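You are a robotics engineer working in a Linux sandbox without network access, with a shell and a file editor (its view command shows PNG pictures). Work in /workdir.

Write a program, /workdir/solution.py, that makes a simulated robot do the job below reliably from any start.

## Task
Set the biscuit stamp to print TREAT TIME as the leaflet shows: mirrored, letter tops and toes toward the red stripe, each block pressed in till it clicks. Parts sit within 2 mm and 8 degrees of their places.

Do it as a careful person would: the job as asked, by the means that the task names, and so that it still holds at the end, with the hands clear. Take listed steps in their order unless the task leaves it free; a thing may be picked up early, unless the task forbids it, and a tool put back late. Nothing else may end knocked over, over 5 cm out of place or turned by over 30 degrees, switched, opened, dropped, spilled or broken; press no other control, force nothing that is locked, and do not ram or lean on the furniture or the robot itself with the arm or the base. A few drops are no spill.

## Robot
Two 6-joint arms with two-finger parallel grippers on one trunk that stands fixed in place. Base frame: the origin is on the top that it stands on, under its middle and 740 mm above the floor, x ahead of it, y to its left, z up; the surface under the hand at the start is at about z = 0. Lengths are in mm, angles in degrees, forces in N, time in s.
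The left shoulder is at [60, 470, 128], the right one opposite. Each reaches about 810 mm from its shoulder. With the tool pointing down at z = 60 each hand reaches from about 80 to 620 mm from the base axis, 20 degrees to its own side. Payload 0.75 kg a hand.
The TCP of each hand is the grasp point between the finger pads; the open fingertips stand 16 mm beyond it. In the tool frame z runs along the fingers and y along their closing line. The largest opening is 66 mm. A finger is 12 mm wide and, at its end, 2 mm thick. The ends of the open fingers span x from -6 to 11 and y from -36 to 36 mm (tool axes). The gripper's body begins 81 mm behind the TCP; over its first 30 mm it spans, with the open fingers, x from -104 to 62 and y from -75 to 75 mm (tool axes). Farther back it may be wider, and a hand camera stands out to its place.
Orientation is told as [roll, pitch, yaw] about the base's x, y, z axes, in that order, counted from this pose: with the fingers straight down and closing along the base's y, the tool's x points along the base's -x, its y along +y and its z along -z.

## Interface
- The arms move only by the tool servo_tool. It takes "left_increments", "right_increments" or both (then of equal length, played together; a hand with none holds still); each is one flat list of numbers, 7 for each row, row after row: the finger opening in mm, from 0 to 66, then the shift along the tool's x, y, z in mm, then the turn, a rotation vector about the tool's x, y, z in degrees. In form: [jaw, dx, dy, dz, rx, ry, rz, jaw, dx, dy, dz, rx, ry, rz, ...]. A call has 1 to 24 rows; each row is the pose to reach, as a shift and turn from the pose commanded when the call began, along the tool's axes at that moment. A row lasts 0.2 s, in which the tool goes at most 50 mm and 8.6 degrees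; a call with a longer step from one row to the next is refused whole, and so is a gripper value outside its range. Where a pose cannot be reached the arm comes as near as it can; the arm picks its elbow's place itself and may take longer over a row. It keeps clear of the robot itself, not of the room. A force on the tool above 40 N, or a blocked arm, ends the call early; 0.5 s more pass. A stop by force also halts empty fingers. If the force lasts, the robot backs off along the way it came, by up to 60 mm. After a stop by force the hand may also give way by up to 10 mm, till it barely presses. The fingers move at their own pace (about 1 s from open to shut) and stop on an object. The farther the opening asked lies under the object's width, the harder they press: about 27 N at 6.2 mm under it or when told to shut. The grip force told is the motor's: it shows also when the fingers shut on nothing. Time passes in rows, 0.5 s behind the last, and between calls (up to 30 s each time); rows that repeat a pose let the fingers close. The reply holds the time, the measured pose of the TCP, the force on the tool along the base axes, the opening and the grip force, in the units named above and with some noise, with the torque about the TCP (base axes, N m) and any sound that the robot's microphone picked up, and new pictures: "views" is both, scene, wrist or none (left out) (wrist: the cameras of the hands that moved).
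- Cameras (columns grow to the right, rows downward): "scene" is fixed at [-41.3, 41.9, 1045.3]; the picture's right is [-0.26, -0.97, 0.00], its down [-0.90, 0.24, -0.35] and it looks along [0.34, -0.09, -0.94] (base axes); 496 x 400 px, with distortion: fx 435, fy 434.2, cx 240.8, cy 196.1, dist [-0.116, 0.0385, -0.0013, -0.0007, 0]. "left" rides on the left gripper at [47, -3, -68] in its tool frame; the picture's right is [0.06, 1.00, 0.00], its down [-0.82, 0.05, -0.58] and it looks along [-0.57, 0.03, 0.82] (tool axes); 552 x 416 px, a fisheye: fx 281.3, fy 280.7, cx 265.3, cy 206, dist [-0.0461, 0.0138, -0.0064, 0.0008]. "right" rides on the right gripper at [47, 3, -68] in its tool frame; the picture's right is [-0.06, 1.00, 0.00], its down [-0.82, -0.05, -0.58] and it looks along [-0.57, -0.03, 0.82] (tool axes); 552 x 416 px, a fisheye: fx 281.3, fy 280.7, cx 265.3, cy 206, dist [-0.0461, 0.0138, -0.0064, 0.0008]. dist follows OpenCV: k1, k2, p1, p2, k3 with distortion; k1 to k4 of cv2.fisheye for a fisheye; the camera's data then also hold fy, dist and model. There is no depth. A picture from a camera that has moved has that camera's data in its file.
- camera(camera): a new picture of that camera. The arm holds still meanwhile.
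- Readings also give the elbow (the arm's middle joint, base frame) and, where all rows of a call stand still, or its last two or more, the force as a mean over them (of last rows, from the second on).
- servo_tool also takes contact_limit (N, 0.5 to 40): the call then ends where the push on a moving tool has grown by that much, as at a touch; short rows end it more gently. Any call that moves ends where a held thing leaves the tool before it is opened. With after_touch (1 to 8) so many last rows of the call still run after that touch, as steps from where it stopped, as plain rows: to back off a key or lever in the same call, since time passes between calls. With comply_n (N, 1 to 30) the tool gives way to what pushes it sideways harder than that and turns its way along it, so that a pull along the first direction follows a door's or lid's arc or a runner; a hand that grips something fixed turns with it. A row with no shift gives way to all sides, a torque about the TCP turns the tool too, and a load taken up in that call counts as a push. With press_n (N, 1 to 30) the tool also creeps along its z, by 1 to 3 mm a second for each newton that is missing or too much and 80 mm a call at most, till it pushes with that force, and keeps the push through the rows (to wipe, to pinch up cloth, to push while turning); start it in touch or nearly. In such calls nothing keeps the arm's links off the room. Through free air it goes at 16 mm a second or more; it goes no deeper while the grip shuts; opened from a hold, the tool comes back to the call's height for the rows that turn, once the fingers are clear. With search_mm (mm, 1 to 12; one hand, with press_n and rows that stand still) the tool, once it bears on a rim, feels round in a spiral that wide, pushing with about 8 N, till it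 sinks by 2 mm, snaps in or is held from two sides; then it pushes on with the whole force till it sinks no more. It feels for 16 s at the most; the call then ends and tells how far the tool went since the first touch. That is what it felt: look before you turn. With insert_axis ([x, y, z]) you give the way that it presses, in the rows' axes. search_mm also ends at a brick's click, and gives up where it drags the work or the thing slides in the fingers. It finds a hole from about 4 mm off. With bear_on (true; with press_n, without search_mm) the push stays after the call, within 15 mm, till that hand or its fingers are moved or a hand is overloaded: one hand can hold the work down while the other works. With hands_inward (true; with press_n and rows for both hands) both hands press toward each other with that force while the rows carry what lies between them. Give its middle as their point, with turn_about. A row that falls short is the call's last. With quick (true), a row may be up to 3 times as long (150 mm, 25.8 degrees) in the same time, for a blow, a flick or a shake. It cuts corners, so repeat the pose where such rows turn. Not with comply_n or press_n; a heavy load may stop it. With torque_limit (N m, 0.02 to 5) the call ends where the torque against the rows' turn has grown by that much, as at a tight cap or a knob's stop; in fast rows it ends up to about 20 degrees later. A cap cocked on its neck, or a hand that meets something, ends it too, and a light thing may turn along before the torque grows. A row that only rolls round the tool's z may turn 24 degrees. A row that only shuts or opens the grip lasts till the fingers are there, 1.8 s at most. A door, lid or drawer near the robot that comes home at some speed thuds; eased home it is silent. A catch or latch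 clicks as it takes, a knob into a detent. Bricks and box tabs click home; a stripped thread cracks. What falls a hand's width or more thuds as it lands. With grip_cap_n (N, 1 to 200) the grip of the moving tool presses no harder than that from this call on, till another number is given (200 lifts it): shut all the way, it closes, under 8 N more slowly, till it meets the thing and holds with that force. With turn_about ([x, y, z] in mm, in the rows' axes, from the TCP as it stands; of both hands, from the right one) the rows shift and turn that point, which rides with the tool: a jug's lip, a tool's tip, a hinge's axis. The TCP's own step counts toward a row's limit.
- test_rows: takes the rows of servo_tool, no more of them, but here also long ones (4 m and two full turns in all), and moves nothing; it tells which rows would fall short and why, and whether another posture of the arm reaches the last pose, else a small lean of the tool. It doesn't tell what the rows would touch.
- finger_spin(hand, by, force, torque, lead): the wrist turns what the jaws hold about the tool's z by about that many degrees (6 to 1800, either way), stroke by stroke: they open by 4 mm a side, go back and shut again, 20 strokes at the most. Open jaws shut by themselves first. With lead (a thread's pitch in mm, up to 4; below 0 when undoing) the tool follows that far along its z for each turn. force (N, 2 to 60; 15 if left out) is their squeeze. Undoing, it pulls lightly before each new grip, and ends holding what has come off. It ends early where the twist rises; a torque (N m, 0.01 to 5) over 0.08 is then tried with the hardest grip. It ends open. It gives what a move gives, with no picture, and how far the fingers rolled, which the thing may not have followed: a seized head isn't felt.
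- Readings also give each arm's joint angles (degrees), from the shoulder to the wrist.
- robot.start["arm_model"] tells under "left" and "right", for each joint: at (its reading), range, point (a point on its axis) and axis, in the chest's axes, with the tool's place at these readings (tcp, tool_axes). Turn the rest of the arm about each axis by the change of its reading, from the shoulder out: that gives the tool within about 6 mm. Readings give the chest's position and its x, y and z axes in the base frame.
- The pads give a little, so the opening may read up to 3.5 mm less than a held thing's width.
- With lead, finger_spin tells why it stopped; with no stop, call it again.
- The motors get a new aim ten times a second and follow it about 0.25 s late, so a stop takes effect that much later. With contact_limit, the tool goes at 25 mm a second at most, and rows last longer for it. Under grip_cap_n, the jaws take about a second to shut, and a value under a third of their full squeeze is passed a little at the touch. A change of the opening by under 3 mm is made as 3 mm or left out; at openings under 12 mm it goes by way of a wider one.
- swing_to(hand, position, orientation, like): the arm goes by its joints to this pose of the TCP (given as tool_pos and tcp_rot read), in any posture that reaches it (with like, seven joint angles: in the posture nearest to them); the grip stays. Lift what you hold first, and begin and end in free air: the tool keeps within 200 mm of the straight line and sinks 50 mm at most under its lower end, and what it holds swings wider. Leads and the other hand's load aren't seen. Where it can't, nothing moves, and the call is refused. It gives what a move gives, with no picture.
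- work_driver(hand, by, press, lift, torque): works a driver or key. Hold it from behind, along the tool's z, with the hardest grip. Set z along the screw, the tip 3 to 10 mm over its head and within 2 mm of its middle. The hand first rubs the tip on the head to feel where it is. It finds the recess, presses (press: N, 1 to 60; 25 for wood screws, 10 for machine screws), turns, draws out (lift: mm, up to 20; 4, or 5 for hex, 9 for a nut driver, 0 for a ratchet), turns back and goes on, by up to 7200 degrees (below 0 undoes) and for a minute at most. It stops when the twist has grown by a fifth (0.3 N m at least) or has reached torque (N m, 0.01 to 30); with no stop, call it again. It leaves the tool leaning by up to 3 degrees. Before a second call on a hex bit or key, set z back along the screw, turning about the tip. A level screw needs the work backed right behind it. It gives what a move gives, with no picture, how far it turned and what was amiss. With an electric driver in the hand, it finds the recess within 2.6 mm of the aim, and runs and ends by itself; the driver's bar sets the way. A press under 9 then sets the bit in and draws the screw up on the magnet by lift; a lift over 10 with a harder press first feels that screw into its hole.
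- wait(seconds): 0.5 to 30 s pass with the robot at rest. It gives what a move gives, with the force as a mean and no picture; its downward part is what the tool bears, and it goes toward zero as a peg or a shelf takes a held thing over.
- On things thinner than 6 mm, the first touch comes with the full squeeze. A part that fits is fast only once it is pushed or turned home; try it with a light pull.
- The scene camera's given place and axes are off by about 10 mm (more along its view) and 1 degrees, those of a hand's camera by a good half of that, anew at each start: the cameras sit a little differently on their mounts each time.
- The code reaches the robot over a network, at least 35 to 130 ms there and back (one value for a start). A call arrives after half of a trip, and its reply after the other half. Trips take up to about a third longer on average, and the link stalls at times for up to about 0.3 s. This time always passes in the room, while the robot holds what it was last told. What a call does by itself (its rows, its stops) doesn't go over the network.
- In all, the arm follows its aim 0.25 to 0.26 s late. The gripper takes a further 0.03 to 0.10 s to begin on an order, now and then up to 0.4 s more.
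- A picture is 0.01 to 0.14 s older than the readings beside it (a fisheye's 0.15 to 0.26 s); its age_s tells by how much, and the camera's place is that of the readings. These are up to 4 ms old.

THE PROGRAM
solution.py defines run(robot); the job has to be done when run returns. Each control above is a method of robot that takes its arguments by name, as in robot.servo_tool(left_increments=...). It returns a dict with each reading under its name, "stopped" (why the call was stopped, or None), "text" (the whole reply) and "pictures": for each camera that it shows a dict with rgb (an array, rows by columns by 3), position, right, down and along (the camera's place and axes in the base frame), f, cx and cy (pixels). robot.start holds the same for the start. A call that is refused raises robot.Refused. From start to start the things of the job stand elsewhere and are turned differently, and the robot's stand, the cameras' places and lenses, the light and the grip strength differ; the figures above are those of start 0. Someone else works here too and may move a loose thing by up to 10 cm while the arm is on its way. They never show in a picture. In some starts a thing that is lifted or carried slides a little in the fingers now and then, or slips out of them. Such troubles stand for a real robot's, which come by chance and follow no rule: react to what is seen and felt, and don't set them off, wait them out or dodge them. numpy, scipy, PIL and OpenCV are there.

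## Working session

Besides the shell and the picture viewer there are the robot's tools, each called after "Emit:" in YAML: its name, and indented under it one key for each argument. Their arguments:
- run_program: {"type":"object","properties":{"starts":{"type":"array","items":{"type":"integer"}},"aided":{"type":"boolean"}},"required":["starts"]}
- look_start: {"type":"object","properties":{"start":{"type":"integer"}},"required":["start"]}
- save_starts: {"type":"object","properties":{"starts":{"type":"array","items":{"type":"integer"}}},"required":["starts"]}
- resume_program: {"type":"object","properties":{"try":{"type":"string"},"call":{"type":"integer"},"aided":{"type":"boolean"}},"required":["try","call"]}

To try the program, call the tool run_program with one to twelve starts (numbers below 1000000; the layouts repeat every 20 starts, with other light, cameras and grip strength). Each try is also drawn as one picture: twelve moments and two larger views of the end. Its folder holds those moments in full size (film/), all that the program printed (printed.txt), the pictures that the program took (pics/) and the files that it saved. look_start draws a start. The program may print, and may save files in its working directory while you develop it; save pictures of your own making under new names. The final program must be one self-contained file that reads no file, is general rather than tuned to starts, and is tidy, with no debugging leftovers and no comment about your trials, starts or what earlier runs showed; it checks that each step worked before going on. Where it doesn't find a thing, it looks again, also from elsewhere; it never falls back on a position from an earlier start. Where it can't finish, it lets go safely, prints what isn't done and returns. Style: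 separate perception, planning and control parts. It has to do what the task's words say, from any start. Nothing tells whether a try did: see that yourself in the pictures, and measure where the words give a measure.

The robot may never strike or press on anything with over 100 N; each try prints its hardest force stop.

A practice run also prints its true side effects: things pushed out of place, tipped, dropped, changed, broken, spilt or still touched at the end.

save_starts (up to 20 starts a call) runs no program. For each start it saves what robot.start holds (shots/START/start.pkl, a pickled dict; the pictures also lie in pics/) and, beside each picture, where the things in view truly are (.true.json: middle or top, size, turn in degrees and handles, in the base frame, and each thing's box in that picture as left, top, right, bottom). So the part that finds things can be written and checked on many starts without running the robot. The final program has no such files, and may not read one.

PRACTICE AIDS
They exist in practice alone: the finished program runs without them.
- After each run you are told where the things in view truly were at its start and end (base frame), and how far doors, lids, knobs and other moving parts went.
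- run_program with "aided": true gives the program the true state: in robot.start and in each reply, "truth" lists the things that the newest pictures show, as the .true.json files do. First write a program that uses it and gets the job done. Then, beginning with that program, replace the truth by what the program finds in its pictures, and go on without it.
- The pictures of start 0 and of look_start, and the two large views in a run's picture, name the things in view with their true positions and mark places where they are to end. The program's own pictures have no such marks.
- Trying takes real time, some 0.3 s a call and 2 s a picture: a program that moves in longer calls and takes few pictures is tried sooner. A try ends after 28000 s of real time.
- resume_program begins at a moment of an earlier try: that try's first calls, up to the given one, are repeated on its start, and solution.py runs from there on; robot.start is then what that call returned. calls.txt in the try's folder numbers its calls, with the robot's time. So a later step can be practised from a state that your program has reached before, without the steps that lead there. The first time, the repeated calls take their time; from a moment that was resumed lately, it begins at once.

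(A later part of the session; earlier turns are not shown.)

Emit:
run_program:
  starts: [300,303,305,306,309,310,312,314,315,317,318,319]
  aided: false

```text
start 300: the program ran to its end; ended at 1142 s after 696 calls; force stops 0; side effects: none; picture: runs/030_start300/film.png
truly, at the start (base frame, mm): type block middle [446.0, -52.0, 21.0], turned -149.0 degrees; type block middle [403.0, 10.0, 21.0], turned 112.0 degrees; type block middle [394.0, -268.0, 21.0], turned 1.0 degrees; type block middle [367.0, 102.0, 21.0], turned 33.0 degrees; type block middle [180.0, 254.0, 21.0], turned 111.0 degrees; type block middle [200.0, -301.0, 21.0], turned -86.0 degrees; type block middle [201.0, -91.0, 21.0], turned -170.0 degrees; type block middle [150.0, -158.0, 12.0], turned -176.0 degrees; type block middle [330.0, -330.0, 21.0], turned -27.0 degrees; type block middle [418.0, 92.0, 21.0], turned 159.0 degrees; type block middle [434.0, -153.0, 21.0], turned 44.0 degrees; type block middle [344.0, -29.0, 21.0], turned 177.0 degrees; stamp bar middle [283.0, -20.0, 28.0], turned -90.0 degrees; stamp parts board middle [335.0, -20.0, 10.0], turned -90.0 degrees; stamp leaflet middle [625.0, -243.0, 133.0], turned -88.0 degrees; carton leaflet middle [681.0, 310.0, 133.0], turned 90.0 degrees
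truly, at the end (base frame, mm): type block middle [282.0, 78.0, 49.0], turned -90.0 degrees; type block middle [282.0, -66.0, 49.0], turned -89.0 degrees; type block middle [282.0, 42.0, 49.0], turned -90.0 degrees; type block middle [282.0, 24.0, 49.0], turned 90.0 degrees; type block middle [282.0, -30.0, 49.0], turned -90.0 degrees; type block middle [282.0, -12.0, 49.0], turned -89.0 degrees; type block middle [282.0, -102.0, 49.0], turned -89.0 degrees; type block middle [282.0, -48.0, 49.0], turned -89.0 degrees; type block middle [282.0, 60.0, 49.0], turned -90.0 degrees; type block middle [282.0, -84.0, 49.0], turned -89.0 degrees; type block middle [282.0, 6.0, 49.0], turned -89.0 degrees; type block middle [282.0, -120.0, 49.0], turned -90.0 degrees
The stamp is set.

start 303: the program ran to its end; ended at 1052 s after 636 calls; force stops 0; side effects: none; picture: runs/030_start303/film.png
truly, at the start (base frame, mm): type block middle [334.0, 22.0, 21.0], turned 130.0 degrees; type block middle [415.0, 197.0, 21.0], turned 53.0 degrees; type block middle [296.0, -278.0, 21.0], turned -16.0 degrees; type block middle [381.0, -108.0, 21.0], turned 22.0 degrees; type block middle [255.0, 178.0, 21.0], turned 11.0 degrees; type block middle [188.0, -295.0, 21.0], turned 83.0 degrees; type block middle [153.0, 140.0, 12.0], turned -155.0 degrees; type block middle [248.0, -309.0, 21.0], turned 157.0 degrees; type block middle [405.0, -326.0, 21.0], turned -76.0 degrees; type block middle [408.0, -11.0, 21.0], turned -27.0 degrees; type block middle [426.0, -67.0, 21.0], turned 65.0 degrees; type block middle [454.0, 107.0, 21.0], turned 176.0 degrees; stamp bar middle [283.0, -20.0, 28.0], turned -90.0 degrees; stamp parts board middle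 [335.0, -20.0, 10.0], turned -90.0 degrees; stamp leaflet middle [659.0, -140.0, 133.0], turned -83.0 degrees; carton leaflet middle [681.0, 310.0, 133.0], turned 90.0 degrees
truly, at the end (base frame, mm): type block middle [282.0, -119.0, 49.0], turned -90.0 degrees; type block middle [282.0, 61.0, 49.0], turned -90.0 degrees; type block middle [282.0, 43.0, 49.0], turned -90.0 degrees; type block middle [282.0, 25.0, 49.0], turned 90.0 degrees; type block middle [282.0, -29.0, 49.0], turned -90.0 degrees; type block middle [282.0, -11.0, 49.0], turned 90.0 degrees; type block middle [282.0, -101.0, 49.0], turned -90.0 degrees; type block middle [282.0, -47.0, 49.0], turned -90.0 degrees; type block middle [282.0, -65.0, 49.0], turned -90.0 degrees; type block middle [282.0, -83.0, 49.0], turned -90.0 degrees; type block middle [282.0, 7.0, 49.0], turned -90.0 degrees; type block middle [282.0, 79.0, 49.0], turned -90.0 degrees
The stamp is set.

start 305: the program ran to its end; ended at 1056 s after 622 calls; force stops 0; side effects: none; picture: runs/030_start305/film.png
truly, at the start (base frame, mm): type block middle [293.0, -99.0, 21.0], turned 51.0 degrees; type block middle [380.0, 173.0, 21.0], turned 43.0 degrees; type block middle [382.0, -227.0, 21.0], turned 68.0 degrees; type block middle [369.0, -39.0, 21.0], turned -51.0 degrees; type block middle [150.0, 51.0, 21.0], turned -151.0 degrees; type block middle [134.0, -85.0, 21.0], turned 84.0 degrees; type block middle [178.0, -27.0, 21.0], turned 89.0 degrees; type block middle [154.0, -256.0, 21.0], turned 6.0 degrees; type block middle [252.0, -228.0, 21.0], turned 134.0 degrees; type block middle [338.0, -79.0, 21.0], turned 109.0 degrees; type block middle [406.0, 29.0, 21.0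], turned -166.0 degrees; type block middle [327.0, 14.0, 21.0], turned 163.0 degrees; stamp bar middle [233.0, 30.0, 28.0], turned -90.0 degrees; stamp parts board middle [285.0, 30.0, 10.0], turned -90.0 degrees; stamp leaflet middle [612.0, -92.0, 133.0], turned -91.0 degrees; carton leaflet middle [631.0, 360.0, 133.0], turned 90.0 degrees
truly, at the end (base frame, mm): type block middle [232.0, 130.0, 49.0], turned -90.0 degrees; type block middle [232.0, 112.0, 49.0], turned -90.0 degrees; type block middle [232.0, 94.0, 49.0], turned -90.0 degrees; type block middle [232.0, 76.0, 49.0], turned -90.0 degrees; type block middle [232.0, 58.0, 49.0], turned -90.0 degrees; type block middle [232.0, 40.0, 49.0], turned 90.0 degrees; type block middle [232.0, -50.0, 49.0], turned -90.0 degrees; type block middle [232.0, 4.0, 49.0], turned -89.0 degrees; type block middle [232.0, -14.0, 49.0], turned -89.0 degrees; type block middle [232.0, -32.0, 49.0], turned -90.0 degrees; type block middle [232.0, 22.0, 49.0], turned -90.0 degrees; type block middle [232.0, -68.0, 49.0], turned -90.0 degrees
The stamp is set.

start 306: the program ran to its end; ended at 2274 s after 1188 calls; force stops 0; side effects: none; picture: runs/030_start306/film.png
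truly, at the start (base frame, mm): type block middle [361.0, -62.0, 21.0], turned -60.0 degrees; type block middle [297.0, 17.0, 21.0], turned 46.0 degrees; type block middle [364.0, -210.0, 21.0], turned 79.0 degrees; type block middle [343.0, 34.0, 21.0], turned -38.0 degrees; type block middle [121.0, 343.0, 21.0], turned 144.0 degrees; type block middle [81.0, -137.0, 21.0], turned 137.0 degrees; type block middle [126.0, 15.0, 21.0], turned 166.0 degrees; type block middle [110.0, -73.0, 21.0], turned -80.0 degrees; type block middle [226.0, -281.0, 21.0], turned 145.0 degrees; type block middle [334.0, 207.0, 21.0], turned 12.0 degrees; type block middle [315.0, -168.0, 21.0], turned -26.0 degrees; type block middle [263.0, 216.0, 21.0], turned -79.0 degrees; stamp parts board middle [235.0, 30.0, 10.0], turned -90.0 degrees; stamp leaflet middle [568.0, -111.0, 133.0], turned -93.0 degrees; stamp bar middle [183.0, 30.0, 28.0], turned -90.0 degrees; carton leaflet middle [581.0, 360.0, 133.0], turned 90.0 degrees
truly, at the end (base frame, mm): type block middle [183.0, -68.0, 49.0], turned -90.0 degrees; type block middle [183.0, -14.0, 49.0], turned -90.0 degrees; type block middle [182.0, 94.0, 49.0], turned -90.0 degrees; type block middle [182.0, 76.0, 49.0], turned 90.0 degrees; type block middle [121.0, 343.0, 21.0], turned 144.0 degrees; type block middle [183.0, 40.0, 49.0], turned 90.0 degrees; type block middle [183.0, 58.0, 49.0], turned -90.0 degrees; type block middle [183.0, 4.0, 49.0], turned -90.0 degrees; type block middle [182.0, 112.0, 49.0], turned -90.0 degrees; type block middle [183.0, -32.0, 49.0], turned -90.0 degrees; type block middle [183.0, -50.0, 49.0], turned -90.0 degrees; type block middle [182.0, 130.0, 49.0], turned -90.0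 degrees; carton leaflet middle [581.0, 360.0, 133.0], turned 90.0 degrees
Trying again: the fingers didn't close on the block.
Trying again: the fingers didn't close on the block.
Trying again: the fingers didn't close on the block.
Trying again: the fingers didn't close on the block.
Trying again: the fingers didn't close on the block.
Trying again: the fingers didn't close on the block.
Trying again: the fingers didn't close on the block.
Trying again: the fingers didn't close on the block.
Trying again: a block lies where it can't be taken.
Not done: the right block hasn't clicked into pocket 7 (T).

start 309: the program ran to its end; ended at 1029 s after 645 calls; force stops 0; side effects: none; picture: runs/030_start309/film.png
truly, at the start (base frame, mm): type block middle [315.0, -144.0, 21.0], turned 49.0 degrees; type block middle [324.0, 27.0, 21.0], turned -166.0 degrees; type block middle [257.0, -384.0, 21.0], turned -75.0 degrees; type block middle [402.0, 4.0, 21.0], turned -80.0 degrees; type block middle [182.0, 115.0, 21.0], turned 72.0 degrees; type block middle [186.0, -407.0, 12.0], turned -93.0 degrees; type block middle [151.0, 172.0, 21.0], turned -125.0 degrees; type block middle [182.0, 61.0, 21.0], turned -2.0 degrees; type block middle [317.0, -345.0, 21.0], turned -127.0 degrees; type block middle [306.0, -19.0, 21.0], turned -56.0 degrees; type block middle [358.0, -119.0, 21.0], turned 134.0 degrees; type block middle [383.0, -56.0, 21.0], turned -110.0 degrees; stamp bar middle [233.0, -70.0, 28.0], turned -90.0 degrees; stamp parts board middle [285.0, -70.0, 10.0], turned -90.0 degrees; stamp leaflet middle [578.0, -274.0, 133.0], turned -92.0 degrees; carton leaflet middle [631.0, 260.0, 133.0], turned 90.0 degrees
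truly, at the end (base frame, mm): type block middle [232.0, -170.0, 49.0], turned -91.0 degrees; type block middle [233.0, 10.0, 49.0], turned -90.0 degrees; type block middle [233.0, -8.0, 49.0], turned -91.0 degrees; type block middle [233.0, -26.0, 49.0], turned -90.0 degrees; type block middle [232.0, -80.0, 49.0], turned -90.0 degrees; type block middle [232.0, -62.0, 49.0], turned -90.0 degrees; type block middle [233.0, -44.0, 49.0], turned -90.0 degrees; type block middle [232.0, -98.0, 49.0], turned -90.0 degrees; type block middle [232.0, -116.0, 49.0], turned -90.0 degrees; type block middle [232.0, -134.0, 49.0], turned -91.0 degrees; type block middle [232.0, -152.0, 49.0], turned -91.0 degrees; type block middle [233.0, 28.0, 49.0], turned -90.0 degrees; stamp leaflet middle [578.0, -274.0, 133.0], turned -92.0 degrees; stamp bar middle [232.0, -71.0, 28.0], turned -90.0 degrees
Trying again: the right arm was stopped on its way.
The stamp is set.

start 310: the program ran to its end; ended at 1094 s after 700 calls; force stops 0; side effects: none; picture: runs/030_start310/film.png
truly, at the start (base frame, mm): type block middle [417.0, 181.0, 21.0], turned -42.0 degrees; type block middle [354.0, 33.0, 21.0], turned -157.0 degrees; type block middle [377.0, -252.0, 21.0], turned 43.0 degrees; type block middle [442.0, -19.0, 21.0], turned 98.0 degrees; type block middle [209.0, 42.0, 21.0], turned 15.0 degrees; type block middle [251.0, -235.0, 21.0], turned -23.0 degrees; type block middle [270.0, 284.0, 21.0], turned -50.0 degrees; type block middle [214.0, -182.0, 21.0], turned 66.0 degrees; type block middle [314.0, -288.0, 21.0], turned -131.0 degrees; type block middle [363.0, 230.0, 21.0], turned 177.0 degrees; type block middle [400.0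, 3.0, 21.0], turned -107.0 degrees; type block middle [371.0, 189.0, 21.0], turned 121.0 degrees; carton leaflet middle [681.0, 360.0, 133.0], turned 90.0 degrees; stamp bar middle [283.0, 30.0, 28.0], turned -90.0 degrees; stamp parts board middle [335.0, 30.0, 10.0], turned -90.0 degrees; stamp leaflet middle [612.0, -101.0, 133.0], turned -90.0 degrees
truly, at the end (base frame, mm): type block middle [282.0, 129.0, 49.0], turned -90.0 degrees; type block middle [282.0, 111.0, 49.0], turned -91.0 degrees; type block middle [282.0, 93.0, 49.0], turned -90.0 degrees; type block middle [282.0, 75.0, 49.0], turned 90.0 degrees; type block middle [282.0, -51.0, 49.0], turned -90.0 degrees; type block middle [282.0, 39.0, 49.0], turned -90.0 degrees; type block middle [282.0, 21.0, 49.0], turned -90.0 degrees; type block middle [282.0, 3.0, 49.0], turned -90.0 degrees; type block middle [282.0, -15.0, 49.0], turned -90.0 degrees; type block middle [282.0, -33.0, 49.0], turned -91.0 degrees; type block middle [282.0, 57.0, 49.0], turned -91.0 degrees; type block middle [282.0, -69.0, 49.0], turned -90.0 degrees
The stamp is set.

start 312: the program ran to its end; ended at 1112 s after 704 calls; force stops 0; side effects: none; picture: runs/030_start312/film.png
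truly, at the start (base frame, mm): type block middle [392.0, -160.0, 21.0], turned -166.0 degrees; type block middle [407.0, -55.0, 21.0], turned -164.0 degrees; type block middle [247.0, -287.0, 21.0], turned -97.0 degrees; type block middle [282.0, 195.0, 21.0], turned -105.0 degrees; type block middle [125.0, 239.0, 21.0], turned 156.0 degrees; type block middle [138.0, 56.0, 21.0], turned -86.0 degrees; type block middle [169.0, 144.0, 21.0], turned -161.0 degrees; type block middle [150.0, -245.0, 21.0], turned 84.0 degrees; type block middle [376.0, -226.0, 21.0], turned -45.0 degrees; type block middle [329.0, 156.0, 21.0], turned 107.0 degrees; type block middle [393.0, -113.0, 21.0], turned -155.0 degrees; type block middle [413.0, 29.0, 21.0], turned 124.0 degrees; stamp parts board middle [285.0, 30.0, 10.0], turned -90.0 degrees; stamp bar middle [233.0, 30.0, 28.0], turned -90.0 degrees; stamp leaflet middle [592.0, -168.0, 133.0], turned -97.0 degrees; carton leaflet middle [631.0, 360.0, 133.0], turned 90.0 degrees
truly, at the end (base frame, mm): type block middle [232.0, 130.0, 49.0], turned -90.0 degrees; type block middle [232.0, 112.0, 49.0], turned -91.0 degrees; type block middle [232.0, 94.0, 49.0], turned -90.0 degrees; type block middle [232.0, 76.0, 49.0], turned -90.0 degrees; type block middle [232.0, 22.0, 49.0], turned -90.0 degrees; type block middle [232.0, 40.0, 49.0], turned -90.0 degrees; type block middle [232.0, 58.0, 49.0], turned -90.0 degrees; type block middle [232.0, 4.0, 49.0], turned -90.0 degrees; type block middle [232.0, -14.0, 49.0], turned -90.0 degrees; type block middle [232.0, -32.0, 49.0], turned -90.0 degrees; type block middle [232.0, -50.0, 49.0], turned -90.0 degrees; type block middle [232.0, -68.0, 49.0], turned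 -90.0 degrees
The stamp is set.

start 314: the program ran to its end; ended at 1152 s after 719 calls; force stops 0; side effects: none; picture: runs/030_start314/film.png
truly, at the start (base frame, mm): type block middle [344.0, -111.0, 21.0], turned 34.0 degrees; type block middle [418.0, 20.0, 21.0], turned 50.0 degrees; type block middle [422.0, -299.0, 21.0], turned 108.0 degrees; type block middle [400.0, 152.0, 21.0], turned 0.0 degrees; type block middle [191.0, 247.0, 21.0], turned -62.0 degrees; type block middle [207.0, 77.0, 21.0], turned -79.0 degrees; type block middle [221.0, 27.0, 21.0], turned 113.0 degrees; type block middle [228.0, -151.0, 21.0], turned -125.0 degrees; type block middle [331.0, -318.0, 21.0], turned 151.0 degrees; type block middle [353.0, 39.0, 21.0], turned -123.0 degrees; type block middle [357.0, -29.0, 21.0], turned -60.0 degrees; type block middle [362.0, 88.0, 21.0], turned 127.0 degrees; stamp bar middle [283.0, -20.0, 28.0], turned -90.0 degrees; stamp parts board middle [335.0, -20.0, 10.0], turned -90.0 degrees; stamp leaflet middle [640.0, -200.0, 133.0], turned -82.0 degrees; carton leaflet middle [681.0, 310.0, 133.0], turned 90.0 degrees
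truly, at the end (base frame, mm): type block middle [282.0, -119.0, 49.0], turned -90.0 degrees; type block middle [282.0, 61.0, 49.0], turned -91.0 degrees; type block middle [282.0, 43.0, 49.0], turned -89.0 degrees; type block middle [282.0, 25.0, 49.0], turned 90.0 degrees; type block middle [282.0, 7.0, 49.0], turned -91.0 degrees; type block middle [282.0, -11.0, 49.0], turned -90.0 degrees; type block middle [282.0, -101.0, 49.0], turned -90.0 degrees; type block middle [282.0, -47.0, 49.0], turned -89.0 degrees; type block middle [282.0, -65.0, 49.0], turned -90.0 degrees; type block middle [282.0, -83.0, 49.0], turned -90.0 degrees; type block middle [282.0, -29.0, 49.0], turned -90.0 degrees; type block middle [282.0, 79.0, 49.0], turned -90.0 degrees
The stamp is set.

start 315: the program ran to its end; ended at 956 s after 625 calls; force stops 0; side effects: none; picture: runs/030_start315/film.png
truly, at the start (base frame, mm): type block middle [334.0, -217.0, 21.0], turned -46.0 degrees; type block middle [255.0, -4.0, 21.0], turned 105.0 degrees; type block middle [294.0, -325.0, 21.0], turned -32.0 degrees; type block middle [304.0, 8.0, 21.0], turned 42.0 degrees; type block middle [124.0, 86.0, 21.0], turned -3.0 degrees; type block middle [81.0, -148.0, 21.0], turned 88.0 degrees; type block middle [104.0, 170.0, 21.0], turned 123.0 degrees; type block middle [76.0, -291.0, 21.0], turned 140.0 degrees; type block middle [215.0, -273.0, 21.0], turned -71.0 degrees; type block middle [271.0, -183.0, 21.0], turned -58.0 degrees; type block middle [259.0, -58.0, 21.0], turned -41.0 degrees; type block middle [301.0, -98.0, 21.0], turned -78.0 degrees; stamp parts board middle [235.0, -20.0, 10.0], turned -90.0 degrees; stamp bar middle [183.0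, -20.0, 28.0], turned -90.0 degrees; stamp leaflet middle [551.0, -148.0, 133.0], turned -88.0 degrees; carton leaflet middle [581.0, 310.0, 133.0], turned 90.0 degrees
truly, at the end (base frame, mm): type block middle [182.0, -119.0, 49.0], turned -90.0 degrees; type block middle [183.0, 61.0, 49.0], turned -90.0 degrees; type block middle [183.0, 43.0, 49.0], turned -90.0 degrees; type block middle [183.0, 25.0, 49.0], turned -91.0 degrees; type block middle [182.0, -101.0, 49.0], turned -91.0 degrees; type block middle [182.0, -11.0, 49.0], turned 90.0 degrees; type block middle [183.0, 7.0, 49.0], turned -90.0 degrees; type block middle [182.0, -47.0, 49.0], turned -91.0 degrees; type block middle [182.0, -65.0, 49.0], turned -90.0 degrees; type block middle [182.0, -83.0, 49.0], turned -90.0 degrees; type block middle [182.0, -29.0, 49.0], turned -91.0 degrees; type block middle [183.0, 79.0, 49.0], turned -91.0 degrees; carton leaflet middle [581.0, 310.0, 133.0], turned 90.0 degrees
The stamp is set.

start 317: the program ran to its end; ended at 935 s after 610 calls; force stops 0; side effects: none; picture: runs/030_start317/film.png
truly, at the start (base frame, mm): type block middle [382.0, -174.0, 21.0], turned -14.0 degrees; type block middle [284.0, -51.0, 21.0], turned -139.0 degrees; type block middle [282.0, -225.0, 21.0], turned 94.0 degrees; type block middle [388.0, 72.0, 21.0], turned -103.0 degrees; type block middle [165.0, 147.0, 21.0], turned 145.0 degrees; type block middle [142.0, 17.0, 21.0], turned -127.0 degrees; type block middle [169.0, 269.0, 21.0], turned -96.0 degrees; type block middle [167.0, -36.0, 21.0], turned -114.0 degrees; type block middle [396.0, -221.0, 21.0], turned -27.0 degrees; type block middle [406.0, 198.0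, 21.0], turned 49.0 degrees; type block middle [361.0, 120.0, 21.0], turned 134.0 degrees; type block middle [404.0, -1.0, 21.0], turned -88.0 degrees; stamp bar middle [233.0, 30.0, 28.0], turned -90.0 degrees; stamp parts board middle [285.0, 30.0, 10.0], turned -90.0 degrees; carton leaflet middle [631.0, 360.0, 133.0], turned 90.0 degrees; stamp leaflet middle [597.0, -90.0, 133.0], turned -84.0 degrees
truly, at the end (base frame, mm): type block middle [232.0, -68.0, 49.0], turned -90.0 degrees; type block middle [232.0, 112.0, 49.0], turned -90.0 degrees; type block middle [232.0, 94.0, 49.0], turned -90.0 degrees; type block middle [232.0, 76.0, 49.0], turned -90.0 degrees; type block middle [232.0, -50.0, 49.0], turned -90.0 degrees; type block middle [232.0, 40.0, 49.0], turned -90.0 degrees; type block middle [232.0, 58.0, 49.0], turned -90.0 degrees; type block middle [232.0, 4.0, 49.0], turned -90.0 degrees; type block middle [232.0, -14.0, 49.0], turned -90.0 degrees; type block middle [232.0, -32.0, 49.0], turned -90.0 degrees; type block middle [232.0, 22.0, 49.0], turned -90.0 degrees; type block middle [232.0, 130.0, 49.0], turned -90.0 degrees; carton leaflet middle [631.0, 360.0, 133.0], turned 90.0 degrees
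The stamp is set.

start 318: the program ran to its end; ended at 1142 s after 713 calls; force stops 0; side effects: none; picture: runs/030_start318/film.png
truly, at the start (base frame, mm): type block middle [281.0, -160.0, 21.0], turned 53.0 degrees; type block middle [325.0, 85.0, 21.0], turned 118.0 degrees; type block middle [246.0, -308.0, 21.0], turned 22.0 degrees; type block middle [256.0, -35.0, 21.0], turned -44.0 degrees; type block middle [110.0, 47.0, 21.0], turned 150.0 degrees; type block middle [91.0, 10.0, 21.0], turned 88.0 degrees; type block middle [169.0, 172.0, 21.0], turned -81.0 degrees; type block middle [119.0, -101.0, 21.0], turned -74.0 degrees; type block middle [326.0, -273.0, 21.0], turned 115.0 degrees; type block middle [239.0, -124.0, 21.0], turned 78.0 degrees; type block middle [265.0, 56.0, 21.0], turned 71.0 degrees; type block middle [330.0, -11.0, 21.0], turned -18.0 degrees; stamp parts board middle [235.0, -20.0, 10.0], turned -90.0 degrees; stamp leaflet middle [543.0, -161.0, 133.0], turned -92.0 degrees; stamp bar middle [183.0, -20.0, 28.0], turned -90.0 degrees; carton leaflet middle [581.0, 310.0, 133.0], turned 90.0 degrees
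truly, at the end (base frame, mm): type block middle [182.0, 79.0, 49.0], turned -90.0 degrees; type block middle [182.0, 61.0, 49.0], turned -90.0 degrees; type block middle [182.0, 43.0, 49.0], turned -90.0 degrees; type block middle [182.0, 25.0, 49.0], turned 90.0 degrees; type block middle [182.0, -101.0, 49.0], turned -90.0 degrees; type block middle [182.0, -11.0, 49.0], turned 90.0 degrees; type block middle [182.0, 7.0, 49.0], turned -90.0 degrees; type block middle [182.0, -47.0, 49.0], turned -90.0 degrees; type block middle [182.0, -65.0, 49.0], turned -90.0 degrees; type block middle [182.0, -83.0, 49.0], turned -90.0 degrees; type block middle [182.0, -29.0, 49.0], turned -90.0 degrees; type block middle [182.0, -119.0, 49.0], turned -90.0 degrees; carton leaflet middle [581.0, 310.0, 133.0], turned 90.0 degrees; stamp leaflet middle [543.0, -161.0, 133.0], turned -92.0 degrees
The stamp is set.

start 319: the program ran to its end; ended at 1020 s after 658 calls; force stops 0; side effects: none; picture: runs/030_start319/film.png
truly, at the start (base frame, mm): type block middle [319.0, 139.0, 21.0], turned -68.0 degrees; type block middle [372.0, -129.0, 21.0], turned 64.0 degrees; type block middle [392.0, -258.0, 21.0], turned -138.0 degrees; type block middle [393.0, 98.0, 21.0], turned 157.0 degrees; type block middle [183.0, -14.0, 21.0], turned 141.0 degrees; type block middle [107.0, -222.0, 13.0], turned -175.0 degrees; type block middle [141.0, 86.0, 21.0], turned 19.0 degrees; type block middle [126.0, -153.0, 21.0], turned 139.0 degrees; type block middle [406.0, -216.0, 21.0], turned -16.0 degrees; type block middle [366.0, -57.0, 21.0], turned 168.0 degrees; type block middle [277.0, -112.0, 21.0], turned 162.0 degrees; type block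 middle [292.0, 29.0, 21.0], turned -86.0 degrees; stamp bar middle [233.0, 30.0, 28.0], turned -90.0 degrees; stamp parts board middle [285.0, 30.0, 10.0], turned -90.0 degrees; stamp leaflet middle [591.0, -156.0, 133.0], turned -88.0 degrees
truly, at the end (base frame, mm): type block middle [232.0, -68.0, 49.0], turned -90.0 degrees; type block middle [232.0, 112.0, 49.0], turned -90.0 degrees; type block middle [232.0, 94.0, 49.0], turned -91.0 degrees; type block middle [232.0, 76.0, 49.0], turned -90.0 degrees; type block middle [232.0, 22.0, 49.0], turned -90.0 degrees; type block middle [232.0, 40.0, 49.0], turned 90.0 degrees; type block middle [232.0, 58.0, 49.0], turned -90.0 degrees; type block middle [232.0, 4.0, 49.0], turned -90.0 degrees; type block middle [232.0, -14.0, 49.0], turned -90.0 degrees; type block middle [232.0, -32.0, 49.0], turned -89.0 degrees; type block middle [232.0, -50.0, 49.0], turned -89.0 degrees; type block middle [232.0, 130.0, 49.0], turned -90.0 degrees
The stamp is set.
```

View /workdir/runs/030_start306/film.png

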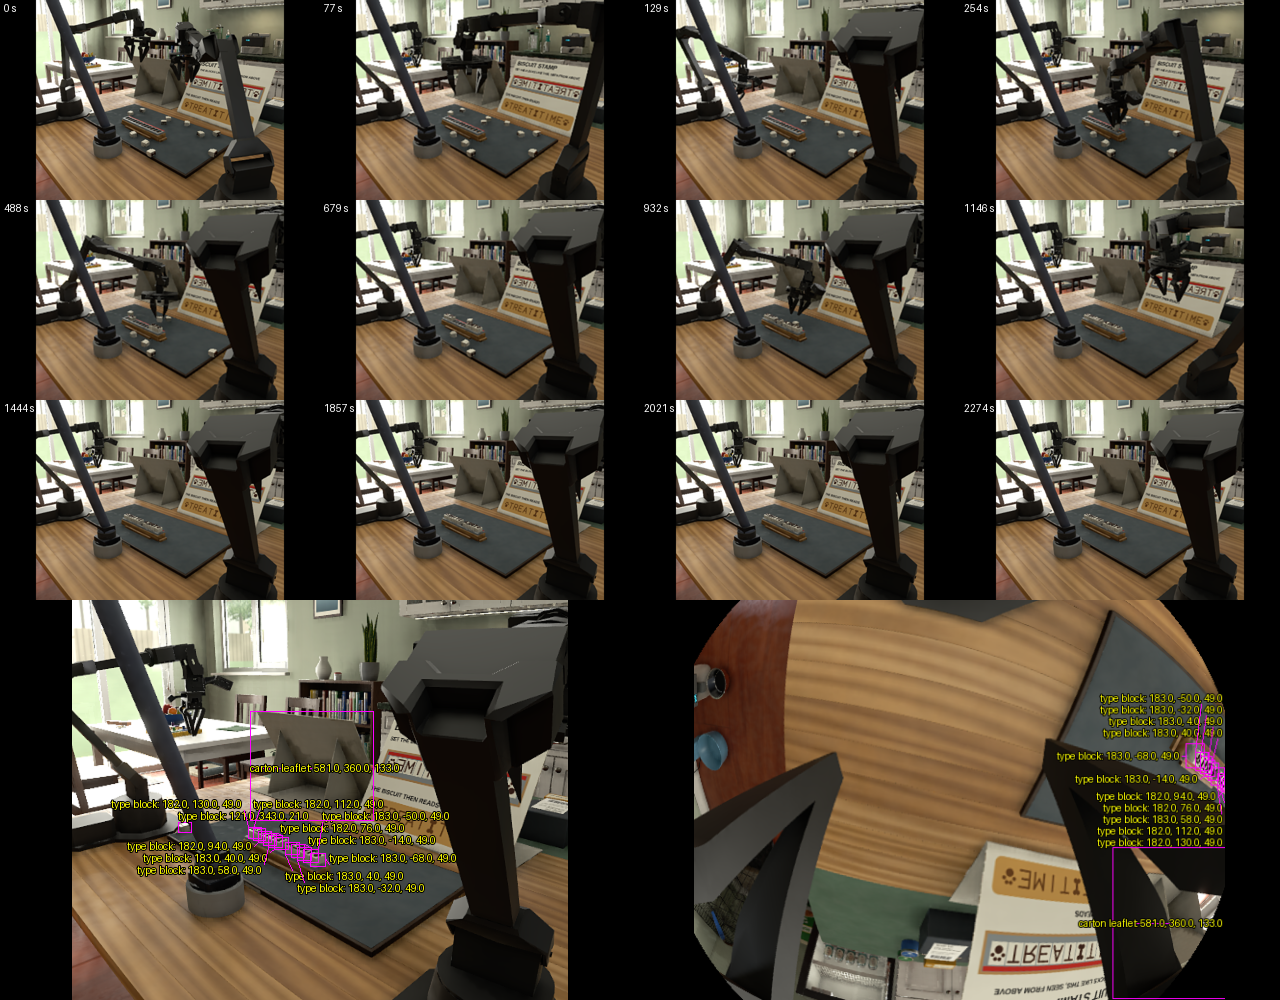

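```bash
cd /workdir; ls runs/030_start306 | head; ls runs/030_start306/pics | wc -l; cat runs/030_start306/printed.txt; head -20 runs/030_start306/calls.txt | cut -c1-200; wc -l src/*.py; cat b.sh; cat dev/trace.py; cat dev/ed.py
```

```text
calls.txt
film
film.png
pics
printed.txt
solution.py
742
Trying again: the fingers didn't close on the block.
Trying again: the fingers didn't close on the block.
Trying again: the fingers didn't close on the block.
Trying again: the fingers didn't close on the block.
Trying again: the fingers didn't close on the block.
Trying again: the fingers didn't close on the block.
Trying again: the fingers didn't close on the block.
Trying again: the fingers didn't close on the block.
Trying again: a block lies where it can't be taken.
Not done: the right block hasn't clicked into pocket 7 (T).
1 7.7 s servo_tool
2 9.7 s servo_tool
3 10.5 s servo_tool
4 12.0 s servo_tool
5 14.5 s servo_tool
6 15.3 s servo_tool
7 17.7 s servo_tool
8 18.5 s servo_tool
9 19.9 s servo_tool
10 20.7 s servo_tool
11 25.2 s servo_tool
12 26.0 s servo_tool
13 28.8 s servo_tool
14 29.6 s servo_tool
15 33.2 s servo_tool
16 34.0 s servo_tool
17 36.9 s servo_tool
18 37.7 s servo_tool
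19 42.4 s servo_tool
20 46.8 s servo_tool
   103 src/a_head.py
    52 src/b_models.py
   169 src/c_picture.py
   141 src/d_bar.py
    57 src/e_fingers.py
   244 src/f_blocks.py
    86 src/g_glyph.py
    68 src/g_stock.py
   143 src/h_kin.py
   164 src/i_paths.py
   234 src/j_plan.py
   179 src/k_arm.py
   548 src/l_job.py
  2188 total
#!/bin/bash
# dev build: sources + trace + extra files
cd /workdir; cat src/*.py dev/trace.py "$@" > solution.py; python -m py_compile solution.py


import pickle as _pk, time as _tm, os as _os
_S=dict(t=0,n=0,cpu=_tm.process_time())
def lp(*a):
    with open('out.txt','a') as f: print(f"{_S['t']:.0f}",*[np.round(x,2) if isinstance(x,(np.ndarray,float,np.floating)) else x for x in a],file=f)
def dump(tag,obj):
    with open('trace.pkl','ab') as f: _pk.dump((tag,obj),f)
def _shot(tag,p,frame,text):
    _os.makedirs('dbg',exist_ok=True); r=70; s=2
    fr=inverse(p.frame)@frame; c=np.clip(np.rint(p.project(fr[:3,3])).astype(int),0,p.size-1)
    im=cv2.copyMakeBorder(np.clip(p.rgb[...,::-1],0,255).astype(np.uint8),r,r,r,r,0)[c[1]:c[1]+2*r,c[0]:c[0]+2*r]
    im=cv2.resize(im,None,fx=s,fy=s,interpolation=cv2.INTER_CUBIC); ol,cr=BLOCK_EDGES.seen_from(fr); px=p.project(carry(fr,BLOCK_EDGES.points))
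    for m,col in((ol,(0,255,0)),(cr,(255,0,0))):
        for u in px[m]: cv2.circle(im,tuple(int(v) for v in np.rint(((u-c+r+.5)*s-.5)*8)),5,col,-1,cv2.LINE_AA,3)
    cv2.putText(im,f"{_S['t']:.0f} {tag} {text}",(2,12),0,.42,(0,255,255)); _S['k']=_S.get('k',0)+1
    cv2.imwrite(f"dbg/{_S['k']:04d}_{tag}.jpg",im)
def _pack(o):
    return {k:v for k,v in o.__dict__.items() if k!='sighted'}
def trace(kind,*a):
    if kind=='call':
        arm,aims,opt=a; _S['t']=arm.reply['t']
        r={k:v for k,v in arm.reply.items() if k not in('pictures','truth')}
        dump('call',dict(hand=arm.hand,aims=np.array(aims),opt=opt,reply=r,joints=arm.joints,cal=arm.calibration.values,mount=arm.calibration.seen_mount,pics=list(arm.reply.get('pictures',{}))))
        if r['stopped'] or r.get('heard'): lp('   !',r['stopped'],r.get('heard'),r.get(f'the {arm.hand} tool went since the first touch',''))
    elif kind=='start': dump('start',{k:v if k!='pictures' else {h:dict(d,rgb=np.zeros((4,4,3))) for h,d in v.items()} for k,v in a[0].items()})
    elif kind=='state':
        j=a[0]; w=j.world
        if _S['t']>2600 or _S.get('tr',0)>12 or _os.path.exists('/workdir/STOP'): raise Trouble('dev abort')
        arms=[dict({k:v for k,v in m.__dict__.items() if k not in('robot','reply','kinematics','calibration')},cal=(m.calibration.values,m.calibration.seen_mount)) for m in j.arms]
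        dump('state',dict(t=_S['t'],arms=arms,world={k:v for k,v in w.__dict__.items() if k!='blocks'},blocks=[_pack(b) for b in w.blocks],held=j.held and _pack(j.held),
            grasp=j.grasp and (j.arms.index(j.grasp.arm),j.grasp.hold,j.grasp.width,j.grasp.cramped),unparked=[j.arms.index(m) for m in j.unparked],rest={k:v for k,v in j.__dict__.items() if k not in('robot','arms','world','held','grasp','unparked')}))
        lp('--',len(w.filled),'set',sum(b.sure for b in w.blocks),'sure',sum(not b.sure for b in w.blocks),'unsure','held' if j.held else '','cpu',round(_tm.process_time()-_S['cpu']))
    elif kind=='glyph':
        p,b,found=a; e=unit((inverse(b.frame)@p.frame)[:3,3])
        if e[2]>.55: lp('  glyph',found,[(round(float(x),2),n,int(t)) for x,n,t in getattr(read_glyph,'matches',[])[:2]],'e',e[2])
    elif kind=='identify':
        p,f,spot=a; lp('  identify',spot[:2],rest_of(f.frame),f.frame[:3,3],f.rating,'whole',shows_whole(p,f.frame[:3,3])); _shot('id',p,f.frame,f'{rest_of(f.frame)} {f.rating:.2f}')
    elif kind=='refit':
        p,f,fr=a; lp('  refit',f.frame[:3,3],'moved',f.frame[:3,3]-fr[:3,3],angle_between(f.frame,fr),'rating',f.rating,f.support); _shot('refit',p,f.frame,f'{f.rating:.2f} {f.support:.2f}')
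    elif kind=='held':
        p,f,h=a; lp('  held',f.frame[:3,3],'moved',f.frame[:3,3]-h[:3,3],turn_vector(f.frame[:3,:3]@h[:3,:3].T),'rating',f.rating,f.support); _shot('held',p,p.tool@f.frame,f'{f.rating:.2f} {f.support:.2f}')
    elif kind=='bar':
        p,f,b=a; lp('  bar',untwist(inverse(b)@p.frame@f.frame),f.support,f.count,'marks',getattr(f,'marks',0),'rating',round(f.rating))
    elif kind=='seat':
        p,fr,i,found,cl=a; lp('SEAT',i,ROW[i],found,[(round(float(x),2),n,int(t)) for x,n,t in getattr(read_glyph,'matches',[])[:2]],'clicked',cl); _shot('seat',p,fr,f'{i} {found} {cl}')
    elif kind=='at':
        m,T=a; lp('  at',m.tool[:3,3]-T[:3,3],angle_between(m.tool,T),'F',m.force,'op',m.opening,m.reply[m.hand+'_grasp_force'])
    elif kind=='dip':
        m,T=a; lp('  dip',(inverse(T)@m.tool)[:3,3]*[1,1,-1],'F',m.force,'clicked',m.clicked)
    elif kind=='mark':
        if a[0] is not None and a[1] is not None: lp('  mark',a[0]-a[1])
    elif kind=='plan':
        b,g=a; T=g.tool(b.frame); lp('PLAN',g.arm.hand,rest_of(b.frame),b.glyph,b.position,'width',g.width,'lean',round(np.degrees(np.arcsin(T[2,0]))),'yaw',round(heading(T[:3,1])-90),'att',b.attempts,'cramped',g.cramped)
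    elif kind=='setdown':
        s=a[0]; lp(' SETDOWN',rest_of(s.frame),s.frame[:3,3],'lean',round(np.degrees(np.arcsin(s.tool[2,0]))),'yaw',round(heading(s.tool[:3,1])-90),'onward',s.onward,'cost',s.cost)
    else: lp(kind,*a); _S['tr']=_S.get('tr',0)+(kind=='TROUBLE')
np.set_printoptions(precision=2,suppress=True,linewidth=170)
def restore(robot,run,t):
    L=[]
    with open(f'/workdir/runs/{run}/trace.pkl','rb') as f:
        while True:
            try: L.append(_pk.load(f))
            except EOFError: break
    d=min((o for k,o in L if k=='state'),key=lambda o:abs(o['t']-t))
    class R: start=[o for k,o in L if k=='start'][0]
    dump('start',R.start)
    j=Job(R); j.robot=robot
    def blk(b):
        o=Block(b['frame']); o.__dict__.update(b); return o
    for m,s in zip(j.arms,d['arms']):
        m.calibration.values,m.calibration.seen_mount=s.pop('cal'); m.__dict__.update(s); m.robot=robot
    j.world.__dict__.update(d['world']); j.world.blocks=[blk(b) for b in d['blocks']]; j.held=d['held'] and blk(d['held'])
    j.grasp=d['grasp'] and Grasp(j.arms[d['grasp'][0]],*d['grasp'][1:]); j.unparked=[j.arms[i] for i in d['unparked']]; j.__dict__.update(d['rest']); _S['t']=d['t']
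    return j
import os; os.chdir('/workdir')
def sub(f,a,b,n=1):
    f='src/'+f if not f.startswith('dev') else f
    s=open(f).read(); assert a in s,(f,a); open(f,'w').write(s.replace(a,b,n))
def cut(f,a,b,new):
    f='src/'+f; s=open(f).read(); i=s.index(a); j=s.index(b,i) if b else len(s); open(f,'w').write(s[:i]+new+s[j:])
```

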